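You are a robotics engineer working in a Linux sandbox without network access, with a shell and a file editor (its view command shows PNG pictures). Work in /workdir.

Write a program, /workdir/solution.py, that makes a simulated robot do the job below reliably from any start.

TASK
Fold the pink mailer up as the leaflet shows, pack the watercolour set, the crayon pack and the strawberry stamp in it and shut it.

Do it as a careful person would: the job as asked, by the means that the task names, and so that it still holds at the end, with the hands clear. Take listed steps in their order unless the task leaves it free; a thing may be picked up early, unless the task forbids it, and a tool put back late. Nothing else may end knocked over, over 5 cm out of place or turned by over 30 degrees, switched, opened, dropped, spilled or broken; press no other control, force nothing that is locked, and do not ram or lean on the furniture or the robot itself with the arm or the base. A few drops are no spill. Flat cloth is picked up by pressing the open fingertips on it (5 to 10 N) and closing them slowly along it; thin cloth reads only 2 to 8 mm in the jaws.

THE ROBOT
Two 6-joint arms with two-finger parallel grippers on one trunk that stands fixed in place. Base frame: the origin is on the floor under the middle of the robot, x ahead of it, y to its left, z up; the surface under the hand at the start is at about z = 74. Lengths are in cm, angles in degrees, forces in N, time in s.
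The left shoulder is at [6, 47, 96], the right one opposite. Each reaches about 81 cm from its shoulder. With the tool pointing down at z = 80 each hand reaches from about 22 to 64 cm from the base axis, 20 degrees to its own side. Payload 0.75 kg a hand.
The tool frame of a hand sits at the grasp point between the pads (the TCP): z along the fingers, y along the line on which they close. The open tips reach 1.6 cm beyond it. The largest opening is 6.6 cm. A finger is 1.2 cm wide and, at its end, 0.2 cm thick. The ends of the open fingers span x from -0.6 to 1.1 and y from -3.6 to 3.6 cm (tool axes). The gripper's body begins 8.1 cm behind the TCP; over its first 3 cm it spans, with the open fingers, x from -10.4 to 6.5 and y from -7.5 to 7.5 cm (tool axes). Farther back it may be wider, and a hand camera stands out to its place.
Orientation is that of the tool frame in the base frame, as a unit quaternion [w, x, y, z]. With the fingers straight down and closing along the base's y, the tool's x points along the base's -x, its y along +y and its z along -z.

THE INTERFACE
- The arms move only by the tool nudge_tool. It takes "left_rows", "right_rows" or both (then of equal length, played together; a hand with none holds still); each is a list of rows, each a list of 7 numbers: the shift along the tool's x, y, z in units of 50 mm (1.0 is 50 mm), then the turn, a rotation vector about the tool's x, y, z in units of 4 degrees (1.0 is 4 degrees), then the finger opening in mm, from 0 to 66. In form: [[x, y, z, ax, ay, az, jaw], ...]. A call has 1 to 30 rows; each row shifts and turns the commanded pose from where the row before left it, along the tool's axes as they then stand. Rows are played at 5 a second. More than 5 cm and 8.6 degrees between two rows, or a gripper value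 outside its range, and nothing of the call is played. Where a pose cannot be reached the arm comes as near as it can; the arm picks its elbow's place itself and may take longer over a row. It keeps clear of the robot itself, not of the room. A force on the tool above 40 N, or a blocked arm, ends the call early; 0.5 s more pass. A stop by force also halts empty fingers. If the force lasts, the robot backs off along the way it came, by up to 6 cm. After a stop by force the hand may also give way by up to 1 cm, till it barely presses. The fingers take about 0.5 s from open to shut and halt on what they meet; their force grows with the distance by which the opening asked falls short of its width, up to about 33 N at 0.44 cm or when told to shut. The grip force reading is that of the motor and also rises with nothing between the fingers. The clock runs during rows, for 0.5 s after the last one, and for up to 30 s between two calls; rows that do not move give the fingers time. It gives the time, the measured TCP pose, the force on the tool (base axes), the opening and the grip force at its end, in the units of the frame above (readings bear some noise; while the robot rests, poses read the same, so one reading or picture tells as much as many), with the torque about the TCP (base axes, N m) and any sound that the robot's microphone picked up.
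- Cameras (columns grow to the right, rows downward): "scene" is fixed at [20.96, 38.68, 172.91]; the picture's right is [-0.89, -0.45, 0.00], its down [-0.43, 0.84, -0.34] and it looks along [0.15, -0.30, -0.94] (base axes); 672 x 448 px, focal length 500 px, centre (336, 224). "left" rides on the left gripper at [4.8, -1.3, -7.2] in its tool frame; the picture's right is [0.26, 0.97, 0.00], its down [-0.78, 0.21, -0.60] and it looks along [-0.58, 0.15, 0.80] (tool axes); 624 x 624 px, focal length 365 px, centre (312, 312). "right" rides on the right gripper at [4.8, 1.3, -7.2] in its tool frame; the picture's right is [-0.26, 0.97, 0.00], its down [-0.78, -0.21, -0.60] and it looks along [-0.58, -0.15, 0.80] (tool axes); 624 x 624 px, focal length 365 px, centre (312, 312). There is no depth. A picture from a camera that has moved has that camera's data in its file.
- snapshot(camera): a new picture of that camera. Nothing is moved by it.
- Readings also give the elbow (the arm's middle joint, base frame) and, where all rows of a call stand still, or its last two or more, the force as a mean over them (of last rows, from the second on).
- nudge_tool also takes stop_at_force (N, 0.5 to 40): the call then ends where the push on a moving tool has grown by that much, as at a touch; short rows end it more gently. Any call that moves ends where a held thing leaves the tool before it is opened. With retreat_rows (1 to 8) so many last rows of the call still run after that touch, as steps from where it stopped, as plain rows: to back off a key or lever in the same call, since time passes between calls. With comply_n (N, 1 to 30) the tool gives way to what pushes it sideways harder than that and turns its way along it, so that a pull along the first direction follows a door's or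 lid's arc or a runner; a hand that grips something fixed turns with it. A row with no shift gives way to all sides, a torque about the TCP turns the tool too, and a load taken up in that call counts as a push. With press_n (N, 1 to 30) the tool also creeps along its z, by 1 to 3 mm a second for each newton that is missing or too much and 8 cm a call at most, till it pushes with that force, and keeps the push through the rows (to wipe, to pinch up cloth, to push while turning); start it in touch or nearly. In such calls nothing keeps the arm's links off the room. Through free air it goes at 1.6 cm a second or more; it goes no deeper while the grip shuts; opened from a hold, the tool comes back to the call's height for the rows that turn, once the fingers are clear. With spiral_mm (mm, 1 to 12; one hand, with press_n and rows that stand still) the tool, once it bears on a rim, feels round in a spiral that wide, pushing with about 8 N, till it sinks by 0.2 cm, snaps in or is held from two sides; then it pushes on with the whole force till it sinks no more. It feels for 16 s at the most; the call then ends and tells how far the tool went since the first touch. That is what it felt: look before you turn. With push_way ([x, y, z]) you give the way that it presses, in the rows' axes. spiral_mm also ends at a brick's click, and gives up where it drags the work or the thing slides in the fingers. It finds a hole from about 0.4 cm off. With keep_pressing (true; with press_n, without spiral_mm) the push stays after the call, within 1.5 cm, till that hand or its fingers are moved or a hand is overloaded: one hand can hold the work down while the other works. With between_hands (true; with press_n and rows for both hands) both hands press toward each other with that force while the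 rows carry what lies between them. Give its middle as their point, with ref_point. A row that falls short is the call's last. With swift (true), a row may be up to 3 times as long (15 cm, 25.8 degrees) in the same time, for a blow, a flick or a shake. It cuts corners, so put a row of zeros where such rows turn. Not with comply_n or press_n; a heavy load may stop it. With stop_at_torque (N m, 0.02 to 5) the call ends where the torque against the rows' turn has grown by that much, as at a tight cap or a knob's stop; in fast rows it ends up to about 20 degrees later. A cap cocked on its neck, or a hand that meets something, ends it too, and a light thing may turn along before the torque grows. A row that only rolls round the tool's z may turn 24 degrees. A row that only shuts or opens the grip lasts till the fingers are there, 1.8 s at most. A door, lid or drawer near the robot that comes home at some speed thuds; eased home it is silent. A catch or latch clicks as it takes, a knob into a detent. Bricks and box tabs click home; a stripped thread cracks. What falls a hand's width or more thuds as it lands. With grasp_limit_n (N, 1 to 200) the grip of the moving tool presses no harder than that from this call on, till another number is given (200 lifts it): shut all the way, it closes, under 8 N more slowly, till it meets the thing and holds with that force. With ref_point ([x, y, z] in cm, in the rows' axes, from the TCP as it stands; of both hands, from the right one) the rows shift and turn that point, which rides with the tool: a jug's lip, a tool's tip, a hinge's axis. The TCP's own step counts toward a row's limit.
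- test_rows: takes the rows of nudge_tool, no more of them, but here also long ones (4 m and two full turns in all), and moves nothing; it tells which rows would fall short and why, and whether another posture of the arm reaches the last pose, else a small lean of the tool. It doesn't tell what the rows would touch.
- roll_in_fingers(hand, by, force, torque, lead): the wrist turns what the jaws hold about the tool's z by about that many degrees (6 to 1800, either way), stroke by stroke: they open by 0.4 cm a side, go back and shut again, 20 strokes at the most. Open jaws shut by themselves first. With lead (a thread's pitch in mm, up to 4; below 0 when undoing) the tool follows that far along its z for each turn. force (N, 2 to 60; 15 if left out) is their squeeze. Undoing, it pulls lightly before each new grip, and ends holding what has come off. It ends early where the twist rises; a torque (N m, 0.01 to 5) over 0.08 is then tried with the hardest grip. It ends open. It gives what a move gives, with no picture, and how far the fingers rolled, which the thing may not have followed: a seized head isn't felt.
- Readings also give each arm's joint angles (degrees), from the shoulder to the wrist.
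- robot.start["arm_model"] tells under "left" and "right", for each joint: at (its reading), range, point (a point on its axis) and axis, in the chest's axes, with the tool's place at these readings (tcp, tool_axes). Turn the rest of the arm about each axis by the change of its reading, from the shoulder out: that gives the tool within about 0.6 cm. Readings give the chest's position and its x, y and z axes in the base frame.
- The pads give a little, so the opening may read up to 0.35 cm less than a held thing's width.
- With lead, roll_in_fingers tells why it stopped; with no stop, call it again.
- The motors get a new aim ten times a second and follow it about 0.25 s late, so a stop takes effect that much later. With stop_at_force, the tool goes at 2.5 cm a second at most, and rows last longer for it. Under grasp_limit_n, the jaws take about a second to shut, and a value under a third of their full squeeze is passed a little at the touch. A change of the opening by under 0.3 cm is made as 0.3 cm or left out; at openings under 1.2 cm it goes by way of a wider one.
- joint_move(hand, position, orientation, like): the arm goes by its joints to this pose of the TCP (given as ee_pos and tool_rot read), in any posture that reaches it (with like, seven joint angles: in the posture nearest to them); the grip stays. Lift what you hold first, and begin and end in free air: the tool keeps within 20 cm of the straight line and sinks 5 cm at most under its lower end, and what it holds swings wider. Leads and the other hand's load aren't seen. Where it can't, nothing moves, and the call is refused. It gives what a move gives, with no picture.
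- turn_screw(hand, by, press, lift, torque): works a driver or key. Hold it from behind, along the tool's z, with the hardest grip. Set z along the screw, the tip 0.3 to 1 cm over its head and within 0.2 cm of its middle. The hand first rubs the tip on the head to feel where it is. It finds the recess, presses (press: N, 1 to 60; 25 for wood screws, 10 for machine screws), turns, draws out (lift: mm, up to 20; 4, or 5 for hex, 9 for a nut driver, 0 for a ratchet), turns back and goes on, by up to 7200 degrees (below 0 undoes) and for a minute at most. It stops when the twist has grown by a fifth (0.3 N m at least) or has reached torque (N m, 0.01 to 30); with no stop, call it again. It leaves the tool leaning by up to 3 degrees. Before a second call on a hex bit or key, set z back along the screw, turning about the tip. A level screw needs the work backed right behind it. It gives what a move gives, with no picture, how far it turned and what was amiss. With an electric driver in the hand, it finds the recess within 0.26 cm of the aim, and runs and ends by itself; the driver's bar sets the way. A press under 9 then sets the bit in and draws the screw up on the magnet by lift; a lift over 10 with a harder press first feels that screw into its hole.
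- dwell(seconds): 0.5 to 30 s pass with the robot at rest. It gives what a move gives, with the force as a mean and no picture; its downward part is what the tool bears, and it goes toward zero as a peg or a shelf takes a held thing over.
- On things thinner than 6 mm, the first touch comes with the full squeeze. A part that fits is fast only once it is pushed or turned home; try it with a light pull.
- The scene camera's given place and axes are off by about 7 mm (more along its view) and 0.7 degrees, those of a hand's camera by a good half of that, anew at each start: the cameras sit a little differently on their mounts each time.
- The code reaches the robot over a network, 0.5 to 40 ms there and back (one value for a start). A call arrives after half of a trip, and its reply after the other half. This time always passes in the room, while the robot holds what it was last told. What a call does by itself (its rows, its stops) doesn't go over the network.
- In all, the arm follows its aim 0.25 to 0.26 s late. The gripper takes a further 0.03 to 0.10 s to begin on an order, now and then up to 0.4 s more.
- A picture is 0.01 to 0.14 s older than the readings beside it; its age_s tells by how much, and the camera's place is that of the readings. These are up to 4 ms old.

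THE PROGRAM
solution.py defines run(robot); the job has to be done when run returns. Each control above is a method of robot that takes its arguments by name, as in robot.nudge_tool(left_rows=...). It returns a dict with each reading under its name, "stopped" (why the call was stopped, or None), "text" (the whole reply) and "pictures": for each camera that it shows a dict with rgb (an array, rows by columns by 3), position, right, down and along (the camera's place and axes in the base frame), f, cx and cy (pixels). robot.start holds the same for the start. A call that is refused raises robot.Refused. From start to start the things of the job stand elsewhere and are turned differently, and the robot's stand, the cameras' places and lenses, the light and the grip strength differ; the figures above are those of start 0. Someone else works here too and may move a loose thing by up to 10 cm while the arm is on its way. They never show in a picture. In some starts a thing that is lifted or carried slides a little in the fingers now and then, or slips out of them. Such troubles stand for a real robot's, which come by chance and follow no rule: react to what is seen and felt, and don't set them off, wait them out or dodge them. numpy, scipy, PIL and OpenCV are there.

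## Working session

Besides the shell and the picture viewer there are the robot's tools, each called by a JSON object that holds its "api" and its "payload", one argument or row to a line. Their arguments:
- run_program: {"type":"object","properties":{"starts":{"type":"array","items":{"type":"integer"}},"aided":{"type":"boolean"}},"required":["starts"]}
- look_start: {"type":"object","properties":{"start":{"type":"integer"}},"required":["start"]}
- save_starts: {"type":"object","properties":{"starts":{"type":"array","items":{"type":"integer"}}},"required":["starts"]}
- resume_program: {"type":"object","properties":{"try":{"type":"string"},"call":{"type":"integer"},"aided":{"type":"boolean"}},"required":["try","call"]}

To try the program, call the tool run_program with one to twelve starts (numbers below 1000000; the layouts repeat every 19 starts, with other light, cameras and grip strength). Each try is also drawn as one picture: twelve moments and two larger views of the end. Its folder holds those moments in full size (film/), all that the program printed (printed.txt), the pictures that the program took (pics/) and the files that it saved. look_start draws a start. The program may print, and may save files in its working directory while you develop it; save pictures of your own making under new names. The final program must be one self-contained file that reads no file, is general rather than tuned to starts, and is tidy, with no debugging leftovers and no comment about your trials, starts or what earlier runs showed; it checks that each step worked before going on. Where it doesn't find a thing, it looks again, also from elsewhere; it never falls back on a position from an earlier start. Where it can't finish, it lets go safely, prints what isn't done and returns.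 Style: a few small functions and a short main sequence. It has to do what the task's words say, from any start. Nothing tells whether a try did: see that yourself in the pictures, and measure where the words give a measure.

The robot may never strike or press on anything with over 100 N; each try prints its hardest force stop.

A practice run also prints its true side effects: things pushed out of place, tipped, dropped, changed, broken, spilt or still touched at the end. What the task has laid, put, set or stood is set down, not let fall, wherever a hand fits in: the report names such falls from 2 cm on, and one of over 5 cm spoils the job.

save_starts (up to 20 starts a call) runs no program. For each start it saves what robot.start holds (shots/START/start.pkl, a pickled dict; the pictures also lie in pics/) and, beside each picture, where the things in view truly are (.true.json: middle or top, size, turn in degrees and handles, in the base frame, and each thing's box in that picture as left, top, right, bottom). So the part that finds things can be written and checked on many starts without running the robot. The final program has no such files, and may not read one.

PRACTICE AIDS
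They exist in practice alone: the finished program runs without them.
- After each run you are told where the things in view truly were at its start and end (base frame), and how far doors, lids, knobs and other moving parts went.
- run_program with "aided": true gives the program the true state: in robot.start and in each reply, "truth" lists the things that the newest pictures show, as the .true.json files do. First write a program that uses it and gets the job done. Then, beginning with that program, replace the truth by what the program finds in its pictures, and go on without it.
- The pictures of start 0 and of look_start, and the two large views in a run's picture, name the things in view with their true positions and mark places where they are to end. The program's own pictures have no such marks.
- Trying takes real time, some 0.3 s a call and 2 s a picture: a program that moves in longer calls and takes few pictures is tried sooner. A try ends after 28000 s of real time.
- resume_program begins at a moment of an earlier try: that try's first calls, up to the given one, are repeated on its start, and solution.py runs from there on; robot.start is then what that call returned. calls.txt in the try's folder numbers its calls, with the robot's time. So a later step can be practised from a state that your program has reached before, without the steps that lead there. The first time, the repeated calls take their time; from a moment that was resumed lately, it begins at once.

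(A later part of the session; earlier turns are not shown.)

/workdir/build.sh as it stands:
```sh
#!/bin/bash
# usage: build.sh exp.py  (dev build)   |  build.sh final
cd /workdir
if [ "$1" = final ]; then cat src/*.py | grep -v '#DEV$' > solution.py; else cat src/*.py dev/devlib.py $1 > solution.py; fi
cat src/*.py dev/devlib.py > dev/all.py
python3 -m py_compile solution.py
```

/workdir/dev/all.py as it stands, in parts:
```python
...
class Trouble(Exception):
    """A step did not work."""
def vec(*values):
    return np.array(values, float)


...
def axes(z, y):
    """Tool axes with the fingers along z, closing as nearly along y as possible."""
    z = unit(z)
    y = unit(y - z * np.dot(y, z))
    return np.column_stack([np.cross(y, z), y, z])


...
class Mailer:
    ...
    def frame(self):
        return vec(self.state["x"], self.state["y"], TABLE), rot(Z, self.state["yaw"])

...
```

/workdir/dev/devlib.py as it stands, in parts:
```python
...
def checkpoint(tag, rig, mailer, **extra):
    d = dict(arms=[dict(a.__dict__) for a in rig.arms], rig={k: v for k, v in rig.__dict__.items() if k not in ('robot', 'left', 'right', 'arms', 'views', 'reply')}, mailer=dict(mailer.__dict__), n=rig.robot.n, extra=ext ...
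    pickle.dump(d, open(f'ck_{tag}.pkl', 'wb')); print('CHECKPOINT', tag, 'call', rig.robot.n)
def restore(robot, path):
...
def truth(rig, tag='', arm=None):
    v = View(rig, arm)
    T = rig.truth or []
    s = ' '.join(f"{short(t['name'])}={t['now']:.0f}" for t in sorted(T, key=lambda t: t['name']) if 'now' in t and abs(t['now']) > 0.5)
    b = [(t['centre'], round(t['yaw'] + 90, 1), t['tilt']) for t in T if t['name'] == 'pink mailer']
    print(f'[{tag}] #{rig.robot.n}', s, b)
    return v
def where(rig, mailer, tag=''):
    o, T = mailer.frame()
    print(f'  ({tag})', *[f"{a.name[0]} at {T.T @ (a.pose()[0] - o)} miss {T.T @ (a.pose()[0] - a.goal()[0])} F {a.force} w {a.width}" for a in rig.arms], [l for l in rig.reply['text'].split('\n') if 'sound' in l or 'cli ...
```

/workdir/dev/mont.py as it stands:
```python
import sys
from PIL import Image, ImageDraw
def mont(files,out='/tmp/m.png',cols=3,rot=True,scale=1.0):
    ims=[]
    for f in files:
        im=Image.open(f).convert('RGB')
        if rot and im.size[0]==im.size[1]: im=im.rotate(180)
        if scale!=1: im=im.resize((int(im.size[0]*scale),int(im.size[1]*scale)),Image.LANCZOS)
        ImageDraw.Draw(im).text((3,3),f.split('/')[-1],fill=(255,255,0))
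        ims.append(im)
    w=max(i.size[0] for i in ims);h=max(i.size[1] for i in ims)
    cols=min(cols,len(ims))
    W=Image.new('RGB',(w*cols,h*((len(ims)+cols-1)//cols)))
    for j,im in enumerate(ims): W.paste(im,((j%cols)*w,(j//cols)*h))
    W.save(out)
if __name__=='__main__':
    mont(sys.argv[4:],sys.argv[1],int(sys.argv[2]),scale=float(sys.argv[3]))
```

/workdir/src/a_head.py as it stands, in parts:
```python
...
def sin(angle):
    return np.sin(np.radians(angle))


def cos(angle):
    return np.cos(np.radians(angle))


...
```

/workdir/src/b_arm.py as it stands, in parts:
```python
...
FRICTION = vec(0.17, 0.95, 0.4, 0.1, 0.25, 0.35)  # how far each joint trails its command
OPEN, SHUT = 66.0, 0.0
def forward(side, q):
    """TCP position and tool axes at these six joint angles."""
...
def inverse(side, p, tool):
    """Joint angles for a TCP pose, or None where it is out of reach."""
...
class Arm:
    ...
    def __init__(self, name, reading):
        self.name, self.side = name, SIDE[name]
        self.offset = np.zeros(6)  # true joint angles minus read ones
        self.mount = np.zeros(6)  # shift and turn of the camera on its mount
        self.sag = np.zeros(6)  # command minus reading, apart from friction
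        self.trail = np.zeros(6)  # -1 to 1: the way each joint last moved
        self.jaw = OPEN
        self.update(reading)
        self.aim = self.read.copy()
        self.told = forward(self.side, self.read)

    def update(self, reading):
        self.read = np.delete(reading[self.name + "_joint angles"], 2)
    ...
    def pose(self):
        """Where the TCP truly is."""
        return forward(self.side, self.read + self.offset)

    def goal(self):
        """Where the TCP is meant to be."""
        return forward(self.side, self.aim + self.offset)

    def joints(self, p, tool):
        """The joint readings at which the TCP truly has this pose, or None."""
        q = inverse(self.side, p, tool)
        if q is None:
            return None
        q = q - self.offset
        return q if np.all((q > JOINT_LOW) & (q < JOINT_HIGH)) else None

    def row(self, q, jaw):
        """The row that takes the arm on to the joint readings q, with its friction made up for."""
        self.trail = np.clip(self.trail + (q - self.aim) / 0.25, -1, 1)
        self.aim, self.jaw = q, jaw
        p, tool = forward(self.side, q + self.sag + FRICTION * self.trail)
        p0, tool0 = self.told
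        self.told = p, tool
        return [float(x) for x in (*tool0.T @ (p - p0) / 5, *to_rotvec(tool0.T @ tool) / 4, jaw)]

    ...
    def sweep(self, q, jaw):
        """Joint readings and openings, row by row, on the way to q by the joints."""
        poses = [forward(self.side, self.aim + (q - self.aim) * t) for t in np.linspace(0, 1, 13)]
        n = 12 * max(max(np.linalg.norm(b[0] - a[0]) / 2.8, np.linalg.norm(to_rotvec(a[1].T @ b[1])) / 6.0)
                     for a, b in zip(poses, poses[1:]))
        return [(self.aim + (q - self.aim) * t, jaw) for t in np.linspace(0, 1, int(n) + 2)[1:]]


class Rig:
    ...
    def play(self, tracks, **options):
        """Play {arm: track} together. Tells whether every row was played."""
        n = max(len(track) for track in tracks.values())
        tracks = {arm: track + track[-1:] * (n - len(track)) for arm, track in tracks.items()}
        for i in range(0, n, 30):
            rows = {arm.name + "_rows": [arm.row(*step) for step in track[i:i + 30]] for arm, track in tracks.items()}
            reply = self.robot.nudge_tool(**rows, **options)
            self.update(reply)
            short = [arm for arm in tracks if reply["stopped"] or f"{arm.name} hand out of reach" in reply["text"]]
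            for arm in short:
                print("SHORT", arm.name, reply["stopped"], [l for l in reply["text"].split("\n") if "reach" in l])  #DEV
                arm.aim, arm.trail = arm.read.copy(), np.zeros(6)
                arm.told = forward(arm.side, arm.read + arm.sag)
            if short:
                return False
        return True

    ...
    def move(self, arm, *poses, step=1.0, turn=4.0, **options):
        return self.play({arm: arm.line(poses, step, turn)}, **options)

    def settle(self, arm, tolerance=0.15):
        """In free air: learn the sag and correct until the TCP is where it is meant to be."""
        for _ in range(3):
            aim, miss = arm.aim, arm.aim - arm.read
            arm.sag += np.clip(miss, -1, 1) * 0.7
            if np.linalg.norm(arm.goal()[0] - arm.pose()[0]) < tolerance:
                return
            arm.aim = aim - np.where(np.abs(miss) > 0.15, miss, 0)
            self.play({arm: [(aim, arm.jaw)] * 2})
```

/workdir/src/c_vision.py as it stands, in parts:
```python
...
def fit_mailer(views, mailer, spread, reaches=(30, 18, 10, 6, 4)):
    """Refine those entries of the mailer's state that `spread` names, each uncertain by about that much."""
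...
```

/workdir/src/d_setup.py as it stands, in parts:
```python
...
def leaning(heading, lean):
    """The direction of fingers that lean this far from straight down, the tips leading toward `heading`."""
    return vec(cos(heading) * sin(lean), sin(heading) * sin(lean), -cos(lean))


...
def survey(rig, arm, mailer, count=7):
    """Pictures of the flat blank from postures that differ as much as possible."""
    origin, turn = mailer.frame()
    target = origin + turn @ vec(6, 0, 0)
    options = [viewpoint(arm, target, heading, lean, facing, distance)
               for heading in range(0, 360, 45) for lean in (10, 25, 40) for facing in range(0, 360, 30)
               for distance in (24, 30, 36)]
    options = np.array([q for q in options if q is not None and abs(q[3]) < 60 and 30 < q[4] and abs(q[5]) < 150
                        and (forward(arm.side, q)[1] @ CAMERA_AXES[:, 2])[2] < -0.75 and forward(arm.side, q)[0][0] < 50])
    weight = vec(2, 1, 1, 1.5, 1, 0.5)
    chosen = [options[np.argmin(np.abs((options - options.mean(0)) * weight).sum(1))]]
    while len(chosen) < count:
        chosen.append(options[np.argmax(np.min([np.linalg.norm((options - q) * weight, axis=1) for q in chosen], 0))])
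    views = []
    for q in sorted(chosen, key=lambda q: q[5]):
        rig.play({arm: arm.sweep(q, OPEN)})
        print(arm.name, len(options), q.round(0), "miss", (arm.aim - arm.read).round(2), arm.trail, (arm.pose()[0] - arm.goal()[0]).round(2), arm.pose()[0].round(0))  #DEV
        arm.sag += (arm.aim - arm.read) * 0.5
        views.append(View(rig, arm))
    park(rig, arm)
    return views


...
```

{"api": "run_program", "payload": {
  "starts": [5],
  "aided": true
}}

```text
start 5: the program ran to its end; ended at 72 s after 34 calls; force stops 0; side effects: none; picture: runs/005_start5/film.png
truly, at the start (base frame, cm): pink mailer middle [31.0, 2.2, 74.1], turned -102.0 degrees; watercolour set middle [52.5, -29.1, 75.7], turned -86.0 degrees; pink mailer inside top [31.4, 2.2, 74.3], turned -102.0 degrees; crayon pack middle [43.7, -30.0, 75.7], turned -81.0 degrees; strawberry stamp middle [61.2, -28.2, 75.8], turned -79.0 degrees; pink mailer back wall middle [40.9, 0.1, 74.1], turned to -0.0 degrees (shut 90.0, open 0.0); pink mailer left outer wall middle [34.1, 16.2, 74.1], turned to 0.0 degrees (shut 90.0, open 0.0); pink mailer left back ear middle [43.6, 13.3, 74.1], turned to 0.0 degrees (shut 90.0, open 0.0); pink mailer front wall middle [21.2, 4.4, 74.1], turned to 0.0 degrees (shut 90.0, open 0.0); pink mailer left wall top middle [34.8, 19.8, 74.1], turned to 0.0 degrees (shut 90.0, open 0.0); pink mailer lid middle [50.5, -2.0, 74.1], turned to 0.0 degrees (shut 90.0, open 0.0); pink mailer right outer wall middle [28.0, -11.7, 74.1], turned to 0.0 degrees (shut 90.0, open 0.0); pink mailer right back ear middle [37.9, -13.1, 74.1], turned to 0.0 degrees (shut 90.0, open 0.0); pink mailer left front ear middle [24.2,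 17.5, 74.1], turned to -0.0 degrees (shut 90.0, open 0.0); pink mailer left lid wing middle [53.2, 10.0, 74.1], turned to 0.0 degrees (shut 90.0, open 0.0); pink mailer left inner wall middle [35.6, 23.4, 74.1], turned to 0.0 degrees (shut 90.0, open 0.0)
truly, at the end (base frame, cm): pink mailer middle [31.0, 2.2, 74.1], turned -102.0 degrees; watercolour set middle [52.5, -29.1, 75.7], turned -86.0 degrees; pink mailer inside top [31.4, 2.2, 74.3], turned -102.0 degrees; crayon pack middle [43.7, -30.0, 75.7], turned -81.0 degrees; strawberry stamp middle [61.2, -28.2, 75.8], turned -79.0 degrees; prize board middle [52.5, -29.1, 74.4], turned -84.0 degrees; pink mailer left inner wall middle [35.6, 23.4, 74.1], turned to 0.0 degrees (shut 90.0, open 0.0); pink mailer left wall top middle [34.8, 19.8, 74.1], turned to 0.0 degrees (shut 90.0, open 0.0); pink mailer right lid wing middle [48.0, -14.0, 74.1], turned to 0.0 degrees (shut 90.0, open 0.0); pink mailer left back ear middle [43.6, 13.3, 74.1], turned to 0.0 degrees (shut 90.0, open 0.0); pink mailer left outer wall middle [34.1, 16.2, 74.1], turned to 0.0 degrees (shut 90.0, open 0.0); pink mailer right back ear middle [37.9, -13.1, 74.1], turned to 0.0 degrees (shut 90.0, open 0.0); pink mailer right inner wall middle [26.4, -18.9, 74.1], turned to 0.0 degrees (shut 90.0, open 0.0); pink mailer left lid wing middle [53.2, 10.0, 74.1], turned to 0.0 degrees (shut 90.0, open 0.0); pink mailer left front ear middle [24.2, 17.5, 74.1], turned to -0.0 degrees (shut 90.0, open 0.0); pink mailer right wall top middle [27.2, -15.3, 74.1], turned to 0.0 degrees (shut 90.0, open 0.0)
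truly, parts that move: pink mailer back wall turns from 90 (shut) to 0 (open) degrees: -0 at the start, -0 to -0 on the way, -0 at the end; pink mailer left outer wall turns from 90 (shut) to 0 (open) degrees: 0 at the start, 0 to 0 on the way, 0 at the end; pink mailer left back ear turns from 90 (shut) to 0 (open) degrees: 0 at the start, 0 to 0 on the way, 0 at the end; pink mailer front wall turns from 90 (shut) to 0 (open) degrees: 0 at the start, 0 to 0 on the way, 0 at the end; pink mailer left wall top turns from 90 (shut) to 0 (open) degrees: 0 at the start, 0 to 0 on the way, 0 at the end; pink mailer lid turns from 90 (shut) to 0 (open) degrees: 0 at the start, 0 to 0 on the way, 0 at the end; pink mailer right outer wall turns from 90 (shut) to 0 (open) degrees: 0 at the start, 0 to 0 on the way, 0 at the end; pink mailer right back ear turns from 90 (shut) to 0 (open) degrees: 0 at the start, 0 to 0 on the way, 0 at the end
left 109 [ 60.  48.  28. -26. 109. -96.] miss [ 0.09  0.79 -2.07 -0.35  1.05 -0.23] [ 1.  1. -1. -1.  1. -1.] [-0.03  0.11 -0.31] [ 40.   5. 100.]
left 109 [ 48.  35.  77.   8.  75. -44.] miss [ 0.21 -0.85  1.07  0.23 -0.71  0.23] [-1. -1.  1.  1. -1.  1.] [ 0.31  0.02 -0.21] [36. 10. 86.]
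left 109 [34. 15. 98. 40. 80. -4.] miss [-0.1  -0.19  0.5  -0.03 -0.2   0.3 ] [-1. -1.  1.  1.  1.  1.] [ 0.08 -0.15  0.12] [31. 15. 97.]
left 109 [42. 44. 41. 40. 96. 80.] miss [ 0.01  0.63 -1.16  0.11  0.29  0.48] [ 1.  1. -1.  1.  1.  1.] [-0.13  0.16 -0.02] [ 37.   1. 101.]
left 109 [ 57.  31.  70.  16.  58. 114.] miss [ 0.   -0.95  1.04 -0.18 -0.49 -0.22] [ 1. -1.  1. -1. -1.  1.] [ 0.07 -0.25 -0.32] [33. -4. 94.]
left 109 [ 36.  36.  86.  49.  43. 147.] miss [ 0.08 -0.04  0.27 -0.14 -0.21  0.28] [-1.  1.  1.  1. -1.  1.] [ 0.09 -0.05  0.14] [45.  6. 86.]
left 109 [ 57.  63.  23.   5.  87. 147.] miss [-0.09 -1.01  2.21  0.04 -0.99 -0.82] [ 1.  1. -1. -1.  1.  1.] [ 0.01 -0.18  0.11] [38. -6. 88.]
right 97 [  63.   50.   36.  -22.   82. -144.] miss [-0.02 -1.41  0.64  0.47 -0.17  0.35] [ 1.  1. -1. -1. -1. -1.] [ 0.15  0.01 -1.07] [40.  4. 94.]
right 97 [  39.    9.  106.    4.   40. -115.] miss [-0.21  0.3  -0.43  0.54 -0.08 -0.64] [-1. -1.  1.  1. -1.  1.] [-0.23 -0.12 -0.05] [ 41. -17.  94.]
right 97 [ 61.  30.  86. -27.  55. -77.] miss [ 0.1   0.15 -0.87 -0.12  0.28 -0.29] [ 1.  1. -1. -1.  1.  1.] [-0.16 -0.35 -0.34] [37. -6. 87.]
right 97 [ 49.  37.  74.   8.  76. -43.] miss [-0.13 -0.17  0.28  0.5  -0.24  0.06] [-1.  1. -1.  1.  1.  1.] [ 0.06 -0.02 -0.03] [36. -8. 86.]
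right 97 [43. 47. 34. 40. 98. 83.] miss [-0.11 -0.38  0.29  0.22 -0.02  0.39] [-1.  1. -1.  1.  1.  1.] [ 0.01  0.08 -0.27] [ 37.   0. 101.]
right 97 [ 66.  54.  41.  -4.  76. 127.] miss [ 0.08 -0.82  1.19 -0.37 -0.8  -0.2 ] [ 1.  1.  1. -1. -1.  1.] [-0.01  0.06 -0.23] [32.  8. 86.]
right 97 [ 38.  37.  83.  48.  43. 149.] miss [-0.01  0.35 -0.57  0.84  0.67 -0.85] [-1. -1.  1.  1. -1.  1.] [ 0.06 -0.28 -0.09] [45. -5. 85.]
calib 2256 0.11 0.93 tips [ 0.1 -0.5  1.3 -0.3 -1.2 -0.8  1.1 -0.5] [np.float64(30.74), np.float64(1.9), np.float64(-12.83)]
 scene [ 0.02  0.07  0.3   0.13 -0.36 -0.81] 
 (array([ 0.15, -0.02,  0.26,  1.35, -0.93,  1.56]), array([-0.3 , -0.25, -0.15,  0.23,  0.45, -0.  ])) (array([ 0.61,  0.38, -0.04, -3.2 ,  1.62, -1.23]), array([-0.05,  0.36,  0.21, -0.05, -0.08,  0.1 ]))
47.659995555877686
[] #34  [([31.0, 2.2, 74.1], -12.0, 0)]
CHECKPOINT ready call 34
```

```bash
cd /workdir; python3 - <<'EOF'
import re
s=open('src/b_arm.py').read()
s=s.replace('''        self.sag = np.zeros(6)  # command minus reading, apart from friction
''','''        self.sag = np.zeros(3)  # commanded place minus the one reached, apart from friction
''')
s=s.replace('''        self.aim = self.read.copy()
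        self.told = forward(self.side, self.read)

''','''        self.restart()

    def restart(self):
        """Carry on from where the arm stands."""
        self.aim = self.drive = self.read.copy()
        self.trail = np.zeros(6)  # -1 to 1: the way each joint last moved
        self.told = forward(self.side, self.read)

''')
s=s.replace('''        self.trail = np.zeros(6)  # -1 to 1: the way each joint last moved
        self.jaw = OPEN
''','''        self.jaw = OPEN
''')
s=s.replace('''        self.trail = np.clip(self.trail + (q - self.aim) / 0.25, -1, 1)
        self.aim, self.jaw = q, jaw
        p, tool = forward(self.side, q + self.sag + FRICTION * self.trail)
''','''        p, tool = forward(self.side, q)
        drive = inverse(self.side, p + self.sag, tool)
        drive = q if drive is None or np.abs(drive - q).max() > 20 else drive
        self.trail = np.clip(self.trail + (drive - self.drive) / 0.25, -1, 1)
        self.aim, self.drive, self.jaw = q, drive, jaw
        p, tool = forward(self.side, drive + FRICTION * self.trail)
''')
s=s.replace('''                arm.aim, arm.trail = arm.read.copy(), np.zeros(6)
                arm.told = forward(arm.side, arm.read + arm.sag)
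''','''                arm.restart()
''')
s=s[:s.index('    def settle(')]+'''    def settle(self, arm, tolerance=0.15):
        """In free air: learn the sag and correct until the TCP is where it is meant to be."""
        for _ in range(4):
            miss = arm.goal()[0] - arm.pose()[0]
            print("   settle", arm.name, miss.round(2), arm.sag.round(2))  #DEV
            if np.linalg.norm(miss) < tolerance:
                return
            arm.sag += np.clip(miss, -1, 1) * 0.7
            self.play({arm: [(arm.aim, arm.jaw)] * 2})

'''
open('src/b_arm.py','w').write(s)
s=open('src/d_setup.py').read()
s=s.replace("        arm.sag += (arm.aim - arm.read) * 0.5\n","        arm.sag += (arm.goal()[0] - arm.pose()[0]) * 0.4\n")
open('src/d_setup.py','w').write(s)
EOF
cat >> dev/devlib.py <<'EOF'
def tip(mailer, point, heading, lean, close, jaw=OPEN, finger=0):
    """pose with a fingertip at point (mailer frame); close = direction of tool y in mailer frame"""
    o, T = mailer.frame()
    tool = T @ axes(leaning(heading, lean), np.array(close, float))
    return o + T @ np.array(point, float) - tool @ vec(0.25, finger * jaw / 20, 1.6), tool, jaw
def hop(rig, arm, pose):
    q = arm.joints(*pose[:2])
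    if q is None: raise Trouble(f'unreachable {pose[0]} {inverse(arm.side, *pose[:2])}')
    print('hop', arm.name, q.round(0))
    rig.play({arm: arm.sweep(q, pose[2])})
EOF
cat > dev/e2.py <<'EOF'
def run(robot):
    rig, m = restore(robot, '/workdir/runs/005_start5/ck_ready.pkl')
    L, R = rig.arms
    for a in rig.arms: a.sag = np.zeros(3); a.drive = a.aim
    hop(rig, R, tip(m, (0, -3, 8), 80, 15, (-1, 0, 0)))
    rig.move(R, tip(m, (0, -3, 2), 80, 15, (-1, 0, 0))); rig.settle(R)
    for z in (0.8, 0.3, -0.2, -0.7):
        rig.move(R, tip(m, (0, -3, z), 80, 15, (-1, 0, 0)), step=0.3); where(rig, m, z)
    S = lambda v, z, lean=55: tip(m, (0, v, z), -90, lean, (0, 1, -1), OPEN, 1)
    hop(rig, L, S(27, 8)); rig.move(L, S(27, 1.5)); rig.settle(L)
    for z in (0.6, 0.2, -0.1, -0.4):
        rig.move(L, S(27, z), step=0.3); where(rig, m, z)
    truth(rig, 'down', L)
    for v in (25.2, 24.4, 23.6, 22.5):
        rig.move(L, S(v, -0.3), step=0.3); where(rig, m, v); truth(rig, v, L)
    truth(rig, 'end')
    checkpoint('scoop', rig, m)
EOF
./build.sh dev/e2.py
cat > /tmp/t.py <<'EOF'
exec(open('dev/all.py').read())
rig,m=restore(None,'/workdir/runs/005_start5/ck_ready.pkl'); L,R=rig.arms
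for c in ((1,0,0),(-1,0,0)): print(inverse(-1,*tip(m, (0, -3, 2), 80, 15, c)[:2]))
for c,f in (((0,1,-1),1),((0,-1,1),-1)): print(inverse(1,*tip(m, (0, 27, 0), -90, 55, c,OPEN,f)[:2]))
EOF
python3 /tmp/t.py
```

```text
[ 61.71  37.82  92.14   2.45  35.13 163.05]
[ 61.86  38.35  90.76   2.34  35.97 -16.68]
[  5.69  36.51 119.88  68.33  61.   -62.98]
[  5.59  36.12 121.01  68.63  60.76 116.21]
```

{"api": "resume_program", "payload": {
  "try": "005_start5",
  "call": 34,
  "aided": true
}}

```text
start 5: the program ran to its end; ended at 105 s after 29 calls; force stops 0; side effects: prize is still touched; prize left inner is still touched; picture: runs/006_start5/film.png
truly, at the start (base frame, cm): pink mailer middle [31.0, 2.2, 74.1], turned -102.0 degrees; watercolour set middle [52.5, -29.1, 75.7], turned -86.0 degrees; pink mailer inside top [31.4, 2.2, 74.3], turned -102.0 degrees; crayon pack middle [43.7, -30.0, 75.7], turned -81.0 degrees; strawberry stamp middle [61.2, -28.2, 75.8], turned -79.0 degrees; pink mailer back wall middle [40.9, 0.1, 74.1], turned to -0.0 degrees (shut 90.0, open 0.0); pink mailer left outer wall middle [34.1, 16.2, 74.1], turned to 0.0 degrees (shut 90.0, open 0.0); pink mailer left back ear middle [43.6, 13.3, 74.1], turned to 0.0 degrees (shut 90.0, open 0.0); pink mailer front wall middle [21.2, 4.4, 74.1], turned to 0.0 degrees (shut 90.0, open 0.0); pink mailer left wall top middle [34.8, 19.8, 74.1], turned to 0.0 degrees (shut 90.0, open 0.0); pink mailer lid middle [50.5, -2.0, 74.1], turned to 0.0 degrees (shut 90.0, open 0.0); pink mailer right outer wall middle [28.0, -11.7, 74.1], turned to 0.0 degrees (shut 90.0, open 0.0); pink mailer right back ear middle [37.9, -13.1, 74.1], turned to 0.0 degrees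 (shut 90.0, open 0.0); pink mailer left front ear middle [24.2, 17.5, 74.1], turned to -0.0 degrees (shut 90.0, open 0.0); pink mailer left lid wing middle [53.2, 10.0, 74.1], turned to 0.0 degrees (shut 90.0, open 0.0); pink mailer left inner wall middle [35.6, 23.4, 74.1], turned to 0.0 degrees (shut 90.0, open 0.0)
truly, at the end (base frame, cm): pink mailer middle [31.4, 2.4, 74.1], turned -104.0 degrees; watercolour set middle [52.5, -29.1, 75.7], turned -86.0 degrees; pink mailer inside top [31.8, 2.3, 74.3], turned -104.0 degrees; crayon pack middle [43.7, -30.0, 75.7], turned -81.0 degrees; strawberry stamp middle [61.2, -28.2, 75.8], turned -79.0 degrees; pink mailer left inner wall middle [36.6, 23.4, 74.2], turned to -0.0 degrees (shut 90.0, open 0.0); pink mailer left wall top middle [35.7, 19.8, 74.2], turned to -0.0 degrees (shut 90.0, open 0.0); pink mailer front wall middle [21.6, 4.8, 74.2], turned to 0.2 degrees (shut 90.0, open 0.0); pink mailer left outer wall middle [34.8, 16.2, 74.2], turned to 0.0 degrees (shut 90.0, open 0.0); pink mailer back wall middle [41.2, 0.0, 74.2], turned to -0.0 degrees (shut 90.0, open 0.0); pink mailer right outer wall middle [28.0, -11.5, 74.2], turned to 0.1 degrees (shut 90.0, open 0.0); pink mailer right front ear middle [18.5, -8.4, 74.2], turned to 0.0 degrees (shut 90.0, open 0.0); pink mailer right back ear middle [37.8, -13.1, 74.2], turned to 0.0 degrees (shut 90.0, open 0.0); pink mailer left back ear middle [44.2, 13.1, 74.2], turned to 0.0 degrees (shut 90.0, open 0.0); pink mailer right wall top middle [27.1, -15.1, 74.2], turned to -0.0 degrees (shut 90.0, open 0.0); pink mailer left front ear middle [25.0, 17.8, 74.2], turned to -0.0 degrees (shut 90.0, open 0.0)
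truly, parts that move: pink mailer back wall turns from 90 (shut) to 0 (open) degrees: -0 at the start, -0 to -0 on the way, -0 at the end; pink mailer left outer wall turns from 90 (shut) to 0 (open) degrees: 0 at the start, 0 to 0 on the way, 0 at the end; pink mailer left back ear turns from 90 (shut) to 0 (open) degrees: 0 at the start, 0 to 0 on the way, 0 at the end; pink mailer front wall turns from 90 (shut) to 0 (open) degrees: 0 at the start, 0 to 0.2 on the way, 0.2 at the end; pink mailer left wall top turns from 90 (shut) to 0 (open) degrees: 0 at the start, 0 to 0 on the way, -0 at the end; pink mailer lid turns from 90 (shut) to 0 (open) degrees: 0 at the start, 0 to 0 on the way, 0 at the end; pink mailer right outer wall turns from 90 (shut) to 0 (open) degrees: 0 at the start, 0 to 0.1 on the way, 0.1 at the end; pink mailer right back ear turns from 90 (shut) to 0 (open) degrees: 0 at the start, 0 to 0 on the way, 0 at the end
4]
   settle right [-0.06 -0.23 -0.06] [-0.13  0.5   0.65]
  (0.8) l at [ 7.36 41.67 30.15] miss [-0.7   0.21  0.13] F [ 4.4 -0.7 -0.1] w 6.6 r at [-0.18 -3.3   2.15] miss [-0.11 -0.13 -0.26] F [-5.7 -8.   5.5] w 6.6 []
  (0.3) l at [ 7.36 41.67 30.15] miss [-0.7   0.21  0.13] F [3.3 0.1 0.9] w 6.6 r at [-0.24 -3.35  2.06] miss [-0.16 -0.19  0.15] F [-3.6 -7.6  9.2] w 6.57 []
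  (-0.2) l at [ 7.35 41.67 30.22] miss [-0.71  0.21  0.2 ] F [3.5 0.  0. ] w 6.6 r at [-0.25 -3.32  2.01] miss [-0.18 -0.15  0.6 ] F [ -7.3 -15.7  16.1] w 6.6 []
  (-0.7) l at [ 7.35 41.67 30.22] miss [-0.71  0.21  0.2 ] F [ 2.9 -1.4 -0.4] w 6.6 r at [-0.11 -3.07  2.06] miss [-0.04  0.09  1.15] F [ -8.1 -16.   20.4] w 6.6 []
hop left [  6.  23. 121.  61.  67. -52.]
   settle left [0.11 0.27 0.09] [0. 0. 0.]
   settle left [0.03 0.15 0.14] [0.08 0.19 0.06]
   settle left [0.02 0.08 0.13] [0.09 0.3  0.16]
   settle left [ 0.09 -0.1   0.03] [0.11 0.35 0.25]
  (0.6) l at [ 0.39 26.5   4.51] miss [0.14 0.09 0.29] F [-4.8  1.6  6.3] w 6.6 r at [-0.06 -2.84  2.05] miss [0.01 0.32 1.14] F [-5.1 -9.9 18.3] w 6.6 []
  (0.2) l at [ 0.21 26.47  4.06] miss [-0.04  0.05  0.23] F [-6.8  0.3  6.8] w 6.6 r at [-0.06 -2.84  2.05] miss [0.01 0.32 1.14] F [ -5.2 -10.3  19.2] w 6.6 []
  (-0.1) l at [ 0.24 26.48  3.82] miss [-0.01  0.07  0.3 ] F [-8.1  1.6  7.2] w 6.6 r at [-0.06 -2.84  2.05] miss [0.01 0.32 1.14] F [ -4.  -10.4  18.9] w 6.6 []
  (-0.4) l at [ 0.28 26.48  3.64] miss [0.03 0.06 0.41] F [-11.    5.   11.7] w 6.53 r at [-0.06 -2.84  2.05] miss [0.01 0.32 1.14] F [-4.2 -8.6 19.3] w 6.6 []
[down] #54  [([31.2, 2.7, 74.1], -12.0, 0)]
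  (25.2) l at [ 0.47 24.93  3.66] miss [0.22 0.31 0.34] F [ 9.   3.5 -2.5] w 6.57 r at [-0.08 -2.84  2.05] miss [-0.01  0.33  1.14] F [-4.2 -9.5 19.4] w 6.6 []
[25.2] #56  [([31.2, 2.7, 74.1], -12.0, 0)]
  (24.4) l at [ 0.65 24.88  3.66] miss [0.4  1.06 0.34] F [ 9.8 12.5 -0.7] w 6.6 r at [-0.06 -2.84  2.05] miss [0.01 0.32 1.14] F [ -4.2 -10.1  19.3] w 6.6 []
[24.4] #58  [([31.2, 2.7, 74.1], -12.0, 0)]
  (23.6) l at [ 0.94 24.74  3.68] miss [0.69 1.72 0.35] F [11.3 20.6  0.5] w 6.6 r at [ 0.02 -2.87  2.05] miss [0.09 0.3  1.14] F [ -4.6 -12.6  20.8] w 6.6 []
[23.6] #60  [([31.3, 2.6, 74.1], -13.0, 0)]
  (22.5) l at [ 1.41 24.47  3.68] miss [1.16 2.55 0.36] F [12.9 27.6 -0.8] w 6.6 r at [ 0.03 -2.9   2.13] miss [0.1  0.26 1.22] F [ 0.1 -4.6 24.8] w 6.6 []
[22.5] #62  [([31.4, 2.4, 74.1], -14.0, 0)]
[end] #63  [([31.4, 2.4, 74.1], -14.0, 0)]
CHECKPOINT scoop call 63
```

```bash
cd /workdir; ls runs/006_start5/pics/ | tr '\n' ' '; f=($(ls runs/006_start5/pics/*.png | tail -n 6)); python3 dev/mont.py /tmp/m.png 3 1 ${f[0]} ${f[4]} ${f[5]}
```

```text
044_scene.json 044_scene.png 068_left.json 068_left.png 070_left.json 070_left.png 073_left.json 073_left.png 075_left.json 075_left.png 077_left.json 077_left.png 078_scene.json 078_scene.png 
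```

View /tmp/m.png

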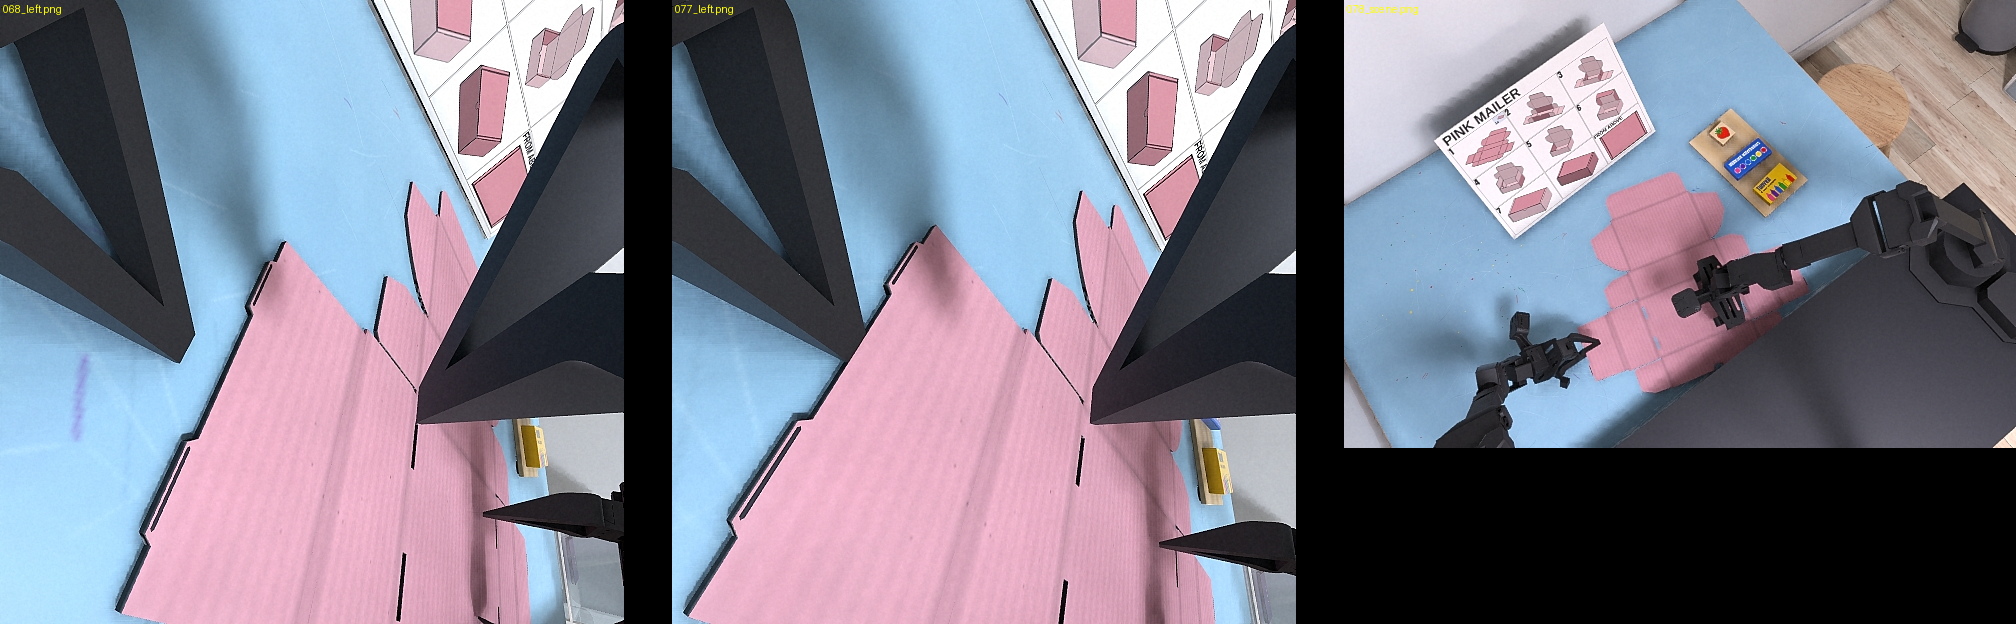

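```bash
cd /workdir; cat >> dev/devlib.py <<'EOF'
def tipat(arm, m, finger=0):
    o, T = m.frame(); p, R = arm.pose()
    return T.T @ (p + R @ vec(0.25, finger * arm.width / 2, 1.6) - o)
EOF
cat > dev/e2.py <<'EOF'
def run(robot):
    rig, m = restore(robot, '/workdir/runs/005_start5/ck_ready.pkl')
    L, R = rig.arms
    for a in rig.arms: a.sag = np.zeros(3); a.drive = a.aim
    hop(rig, R, tip(m, (0, -3, 8), 80, 15, (-1, 0, 0)))
    rig.move(R, tip(m, (0, -3, 2), 80, 15, (-1, 0, 0))); rig.settle(R)
    rig.move(R, tip(m, (0, -3, -0.5), 80, 15, (-1, 0, 0)), step=0.5)
    S = lambda v, z, lean=55: tip(m, (0, v, z), -90, lean, (0, 1, -1), OPEN, 1)
    hop(rig, L, S(27, 8)); rig.move(L, S(26.5, 1.5)); rig.settle(L)
    rig.move(L, S(26.5, -0.1), S(24.3, -0.1), step=0.4); print(tipat(L, m, 1), L.force)
    checkpoint('edge', rig, m)
    for v, z in ((24.3, 0.5), (24.2, 1.0), (24.0, 2.0), (23.5, 3), (22.5, 3), (21, 3), (19, 3), (16, 3), (14,4), (12,5), (10,5), (14,5), (20,5), (26,5)):
        rig.move(L, S(v, z), step=0.4); print(v, z, tipat(L, m, 1), L.force); truth(rig, v, L if v > 22 else None)
    truth(rig, 'end')
    checkpoint('scoop', rig, m)
EOF
./build.sh dev/e2.py
```

```text
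(no output)
```

{"api": "resume_program", "payload": {
  "try": "005_start5",
  "call": 34,
  "aided": true
}}

```text
start 5: the program ran to its end; ended at 120 s after 38 calls; force stops 1, the hardest at 40 N; side effects: prize is still touched; picture: runs/007_start5/film.png
truly, at the start (base frame, cm): pink mailer middle [31.0, 2.2, 74.1], turned -102.0 degrees; watercolour set middle [52.5, -29.1, 75.7], turned -86.0 degrees; pink mailer inside top [31.4, 2.2, 74.3], turned -102.0 degrees; crayon pack middle [43.7, -30.0, 75.7], turned -81.0 degrees; strawberry stamp middle [61.2, -28.2, 75.8], turned -79.0 degrees; pink mailer back wall middle [40.9, 0.1, 74.1], turned to -0.0 degrees (shut 90.0, open 0.0); pink mailer left outer wall middle [34.1, 16.2, 74.1], turned to 0.0 degrees (shut 90.0, open 0.0); pink mailer left back ear middle [43.6, 13.3, 74.1], turned to 0.0 degrees (shut 90.0, open 0.0); pink mailer front wall middle [21.2, 4.4, 74.1], turned to 0.0 degrees (shut 90.0, open 0.0); pink mailer left wall top middle [34.8, 19.8, 74.1], turned to 0.0 degrees (shut 90.0, open 0.0); pink mailer lid middle [50.5, -2.0, 74.1], turned to 0.0 degrees (shut 90.0, open 0.0); pink mailer right outer wall middle [28.0, -11.7, 74.1], turned to 0.0 degrees (shut 90.0, open 0.0); pink mailer right back ear middle [37.9, -13.1, 74.1], turned to 0.0 degrees (shut 90.0, open 0.0); pink mailer left front ear middle [24.2, 17.5, 74.1], turned to -0.0 degrees (shut 90.0, open 0.0); pink mailer left lid wing middle [53.2, 10.0, 74.1], turned to 0.0 degrees (shut 90.0, open 0.0); pink mailer left inner wall middle [35.6, 23.4, 74.1], turned to 0.0 degrees (shut 90.0, open 0.0)
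truly, at the end (base frame, cm): pink mailer middle [31.4, 2.0, 74.1], turned -105.0 degrees; watercolour set middle [52.5, -29.1, 75.7], turned -86.0 degrees; pink mailer inside top [31.8, 1.9, 74.3], turned -105.0 degrees; crayon pack middle [43.7, -30.0, 75.7], turned -81.0 degrees; strawberry stamp middle [61.2, -28.2, 75.8], turned -79.0 degrees; pink mailer left inner wall middle [37.0, 23.0, 74.5], turned to 7.3 degrees (shut 90.0, open 0.0); pink mailer front wall middle [21.7, 4.6, 74.2], turned to 0.1 degrees (shut 90.0, open 0.0); pink mailer back wall middle [41.1, -0.6, 74.1], turned to -0.0 degrees (shut 90.0, open 0.0); pink mailer right outer wall middle [27.7, -11.7, 74.2], turned to 0.0 degrees (shut 90.0, open 0.0); pink mailer left wall top middle [36.1, 19.4, 74.2], turned to -0.6 degrees (shut 90.0, open 0.0); pink mailer left outer wall middle [35.1, 15.8, 74.2], turned to 0.1 degrees (shut 90.0, open 0.0); pink mailer right front ear middle [18.3, -8.4, 74.2], turned to 0.0 degrees (shut 90.0, open 0.0); pink mailer right back ear middle [37.5, -13.6, 74.2], turned to 0.0 degrees (shut 90.0, open 0.0); pink mailer right wall top middle [26.8, -15.3, 74.2], turned to -0.0 degrees (shut 90.0, open 0.0); pink mailer left front ear middle [25.3, 17.6, 74.2], turned to 0.0 degrees (shut 90.0, open 0.0); pink mailer left back ear middle [44.5, 12.5, 74.2], turned to 0.0 degrees (shut 90.0, open 0.0)
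truly, parts that move: pink mailer back wall turns from 90 (shut) to 0 (open) degrees: -0 at the start, -0 to -0 on the way, -0 at the end; pink mailer left outer wall turns from 90 (shut) to 0 (open) degrees: 0 at the start, -0.1 to 2.6 on the way, 0.1 at the end; pink mailer left back ear turns from 90 (shut) to 0 (open) degrees: 0 at the start, 0 to 0 on the way, 0 at the end; pink mailer front wall turns from 90 (shut) to 0 (open) degrees: 0 at the start, 0 to 0.1 on the way, 0.1 at the end; pink mailer left wall top turns from 90 (shut) to 0 (open) degrees: 0 at the start, -0.6 to 12 on the way, -0.6 at the end; pink mailer lid turns from 90 (shut) to 0 (open) degrees: 0 at the start, 0 to 0 on the way, 0 at the end; pink mailer right outer wall turns from 90 (shut) to 0 (open) degrees: 0 at the start, 0 to 0 on the way, 0 at the end; pink mailer right back ear turns from 90 (shut) to 0 (open) degrees: 0 at the start, 0 to 0 on the way, 0 at the end
hop right [ 61.  31.  89.   5.  42. -15.]
   settle right [-0.04  0.38  0.5 ] [0. 0. 0.]
   settle right [-0.05  0.24  0.32] [-0.03  0.27  0.35]
   settle right [0.02 0.06 0.09] [-0.06  0.44  0.57]
hop left [  6.  23. 121.  61.  67. -52.]
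   settle left [0.04 0.46 0.01] [0. 0. 0.]
   settle left [-0.04  0.08  0.11] [0.03 0.32 0.  ]
[ 0.56 25.32  0.07] [10.3 14.9  7.4]
CHECKPOINT edge call 43
24.3 0.5 [ 0.36 25.28  0.47] [12.7  9.1 -9.6]
[24.3] #45 LIW=1 LOW=1 LWT=1 [([31.2, 2.7, 74.1], -13.0, 0)]
24.2 1.0 [ 0.43 25.24  0.98] [12.4 10.6 -9.2]
[24.2] #47 LIW=3 LWT=3 [([31.2, 2.7, 74.1], -13.0, 0)]
24.0 2.0 [ 0.37 25.06  1.95] [10.9 10.9 -6.8]
[24.0] #49 LIW=8 LWT=7 [([31.2, 2.7, 74.1], -13.0, 0)]
23.5 3 [ 0.45 24.63  3.18] [10.9 11.  -4. ]
[23.5] #51 LIW=13 LWT=12 [([31.2, 2.7, 74.1], -13.0, 0)]
22.5 3 [ 0.55 24.42  3.39] [ 4.8 24.1  4.3]
[22.5] #53 LIW=15 LWT=12 [([31.3, 2.6, 74.1], -13.0, 0)]
21 3 [ 1.23 23.9   3.76] [ 2.6 34.8 10.6]
[21] #55 LIW=24 LWT=8 [([31.3, 2.3, 74.1], -14.0, 0)]
SHORT left stopped in row 4 (left hand): the force on the tool passed its limit at 40 N (the readings are from after the stop); the commanded pose is now the measured one []
19 3 [ 1.67 23.94  3.72] [ 2.9  0.6 -1.9]
[19] #57 LIW=17 LOW=3 LWT=8 [([31.4, 2.1, 74.1], -15.0, 0)]
16 3 [-0.53 16.36  2.87] [-7.4  4.3  5.5]
[16] #59 LIW=7 LWT=-1 [([31.4, 2.0, 74.1], -15.0, 0)]
14 4 [-0.47 14.41  3.75] [-1.5  2.2 -6.2]
[14] #61 LIW=7 LWT=-1 [([31.4, 2.0, 74.1], -15.0, 0)]
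12 5 [-0.52 12.45  4.7 ] [-0.9  1.7 -7.8]
[12] #63 LIW=7 LWT=-1 [([31.4, 2.0, 74.1], -15.0, 0)]
10 5 [-0.42 10.49  4.71] [-6.4  5.3  3.8]
[10] #65 LIW=7 LWT=-1 [([31.4, 2.0, 74.1], -15.0, 0)]
14 5 [-0.4  14.34  4.82] [ 8.3 -6.  -8.2]
[14] #67 LIW=7 LWT=-1 [([31.4, 2.0, 74.1], -15.0, 0)]
20 5 [-0.33 20.32  4.91] [ 9.4 -3.6 -8.7]
[20] #69 LIW=7 LWT=-1 [([31.4, 2.0, 74.1], -15.0, 0)]
26 5 [-0.25 26.3   5.1 ] [-7.4 -1.   0.3]
[26] #71 LIW=7 LWT=-1 [([31.4, 2.0, 74.1], -15.0, 0)]
[end] #72 LIW=7 LWT=-1 [([31.4, 2.0, 74.1], -15.0, 0)]
CHECKPOINT scoop call 72
```

```bash
cd /workdir; cat > last.sh <<'EOF'
#!/bin/bash
d=$(ls -d /workdir/runs/*/ | tail -1); echo $d; grep -v '^   settle' $d/printed.txt | tail -n ${1:-60}
EOF
chmod +x last.sh; ./last.sh
```

```text
/workdir/runs/007_start5/
hop right [ 61.  31.  89.   5.  42. -15.]
hop left [  6.  23. 121.  61.  67. -52.]
[ 0.56 25.32  0.07] [10.3 14.9  7.4]
CHECKPOINT edge call 43
24.3 0.5 [ 0.36 25.28  0.47] [12.7  9.1 -9.6]
[24.3] #45 LIW=1 LOW=1 LWT=1 [([31.2, 2.7, 74.1], -13.0, 0)]
24.2 1.0 [ 0.43 25.24  0.98] [12.4 10.6 -9.2]
[24.2] #47 LIW=3 LWT=3 [([31.2, 2.7, 74.1], -13.0, 0)]
24.0 2.0 [ 0.37 25.06  1.95] [10.9 10.9 -6.8]
[24.0] #49 LIW=8 LWT=7 [([31.2, 2.7, 74.1], -13.0, 0)]
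23.5 3 [ 0.45 24.63  3.18] [10.9 11.  -4. ]
[23.5] #51 LIW=13 LWT=12 [([31.2, 2.7, 74.1], -13.0, 0)]
22.5 3 [ 0.55 24.42  3.39] [ 4.8 24.1  4.3]
[22.5] #53 LIW=15 LWT=12 [([31.3, 2.6, 74.1], -13.0, 0)]
21 3 [ 1.23 23.9   3.76] [ 2.6 34.8 10.6]
[21] #55 LIW=24 LWT=8 [([31.3, 2.3, 74.1], -14.0, 0)]
SHORT left stopped in row 4 (left hand): the force on the tool passed its limit at 40 N (the readings are from after the stop); the commanded pose is now the measured one []
19 3 [ 1.67 23.94  3.72] [ 2.9  0.6 -1.9]
[19] #57 LIW=17 LOW=3 LWT=8 [([31.4, 2.1, 74.1], -15.0, 0)]
16 3 [-0.53 16.36  2.87] [-7.4  4.3  5.5]
[16] #59 LIW=7 LWT=-1 [([31.4, 2.0, 74.1], -15.0, 0)]
14 4 [-0.47 14.41  3.75] [-1.5  2.2 -6.2]
[14] #61 LIW=7 LWT=-1 [([31.4, 2.0, 74.1], -15.0, 0)]
12 5 [-0.52 12.45  4.7 ] [-0.9  1.7 -7.8]
[12] #63 LIW=7 LWT=-1 [([31.4, 2.0, 74.1], -15.0, 0)]
10 5 [-0.42 10.49  4.71] [-6.4  5.3  3.8]
[10] #65 LIW=7 LWT=-1 [([31.4, 2.0, 74.1], -15.0, 0)]
14 5 [-0.4  14.34  4.82] [ 8.3 -6.  -8.2]
[14] #67 LIW=7 LWT=-1 [([31.4, 2.0, 74.1], -15.0, 0)]
20 5 [-0.33 20.32  4.91] [ 9.4 -3.6 -8.7]
[20] #69 LIW=7 LWT=-1 [([31.4, 2.0, 74.1], -15.0, 0)]
26 5 [-0.25 26.3   5.1 ] [-7.4 -1.   0.3]
[26] #71 LIW=7 LWT=-1 [([31.4, 2.0, 74.1], -15.0, 0)]
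[end] #72 LIW=7 LWT=-1 [([31.4, 2.0, 74.1], -15.0, 0)]
CHECKPOINT scoop call 72
```

```bash
cd /workdir; cat >> dev/devlib.py <<'EOF'
def relook(rig, m, tag='', arms=(None,), extra={}):
    vs = [truth(rig, tag, a) for a in arms]
    for t in rig.truth or []:
        if 'now' in t:
            w = t['name'].replace('pink mailer ', '').split(); s = {'left': 1, 'right': -1}.get(w[0])
            key = {'front ear': 'front ear', 'back ear': 'back ear', 'lid wing': 'wing', 'outer wall': 'outer', 'wall top': 'top', 'inner wall': 'inner'}.get(' '.join(w[1:])) if s else None
            key = (key, s) if s else {'front wall': 'front', 'back wall': 'back', 'lid': 'lid'}.get(' '.join(w), 'tuck')
            m.state[key] = t['now']
    e = fit_mailer(vs, m, {'x': 1, 'y': 1, 'yaw': 3, **extra}, (12, 8, 4))
    print('    fit', len(e), np.median(np.abs(e)).round(2), np.round([m.state[k] for k in ('x', 'y', 'yaw', *extra)], 2))
    return vs
EOF
cat > dev/e2.py <<'EOF'
def run(robot):
    rig, m = restore(robot, '/workdir/runs/005_start5/ck_ready.pkl')
    L, R = rig.arms
    for a in rig.arms: a.sag = np.zeros(3); a.drive = a.aim
    hop(rig, R, tip(m, (0, -6, 8), 80, 25, (-1, 0, 0)))
    rig.move(R, tip(m, (0, -6, 2), 80, 25, (-1, 0, 0))); rig.settle(R)
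    rig.move(R, tip(m, (0, -6, -0.3), 80, 25, (-1, 0, 0)), step=0.5)
    S = lambda v, z, lean=28: tip(m, (0, v, z), -90, lean, (0, 1, -1), SHUT)
    hop(rig, L, S(27, 8)); rig.move(L, S(26.5, 1.5)); rig.settle(L)
    relook(rig, m, 'held')
    rig.move(L, S(26.5, 0), S(24.3, 0), step=0.4); print(tipat(L, m), L.force)
    arc = lambda r, a, lean=28, w=0: S(10.83 + r * cos(a), 0.15 + r * sin(a), lean)
    rig.move(L, S(24.3, 1), S(24, 2), S(23.3, 3.2), S(22.3, 4.5), step=0.4); print(tipat(L, m), L.force); truth(rig, 'lifted')
    rig.move(L, S(26.5, 4.5), S(26.5, 0.3, 45), step=0.6); relook(rig, m, 'let go')
    rig.move(L, S(22, 0.3, 45), S(19, 2, 45), step=0.5); truth(rig, 'under')
    rig.move(L, S(15.5, 4.0, 45), step=0.5); truth(rig, 'under')
    for a in (60, 90, 110, 130):
        rig.move(L, *[arc(5.6, b, 45 + max(b - 90, 0) * 0.3) for b in range(40, a + 1, 10)], step=0.5); print(tipat(L, m), L.force); truth(rig, a)
        rig.move(L, *[arc(5.6, b, 45) for b in range(a - 10, 19, -10)], step=0.8); truth(rig, 'back')
    rig.robot.dwell(seconds=20); truth(rig, 'later')
    checkpoint('scoop', rig, m)
EOF
./build.sh dev/e2.py
```

```text
(no output)
```

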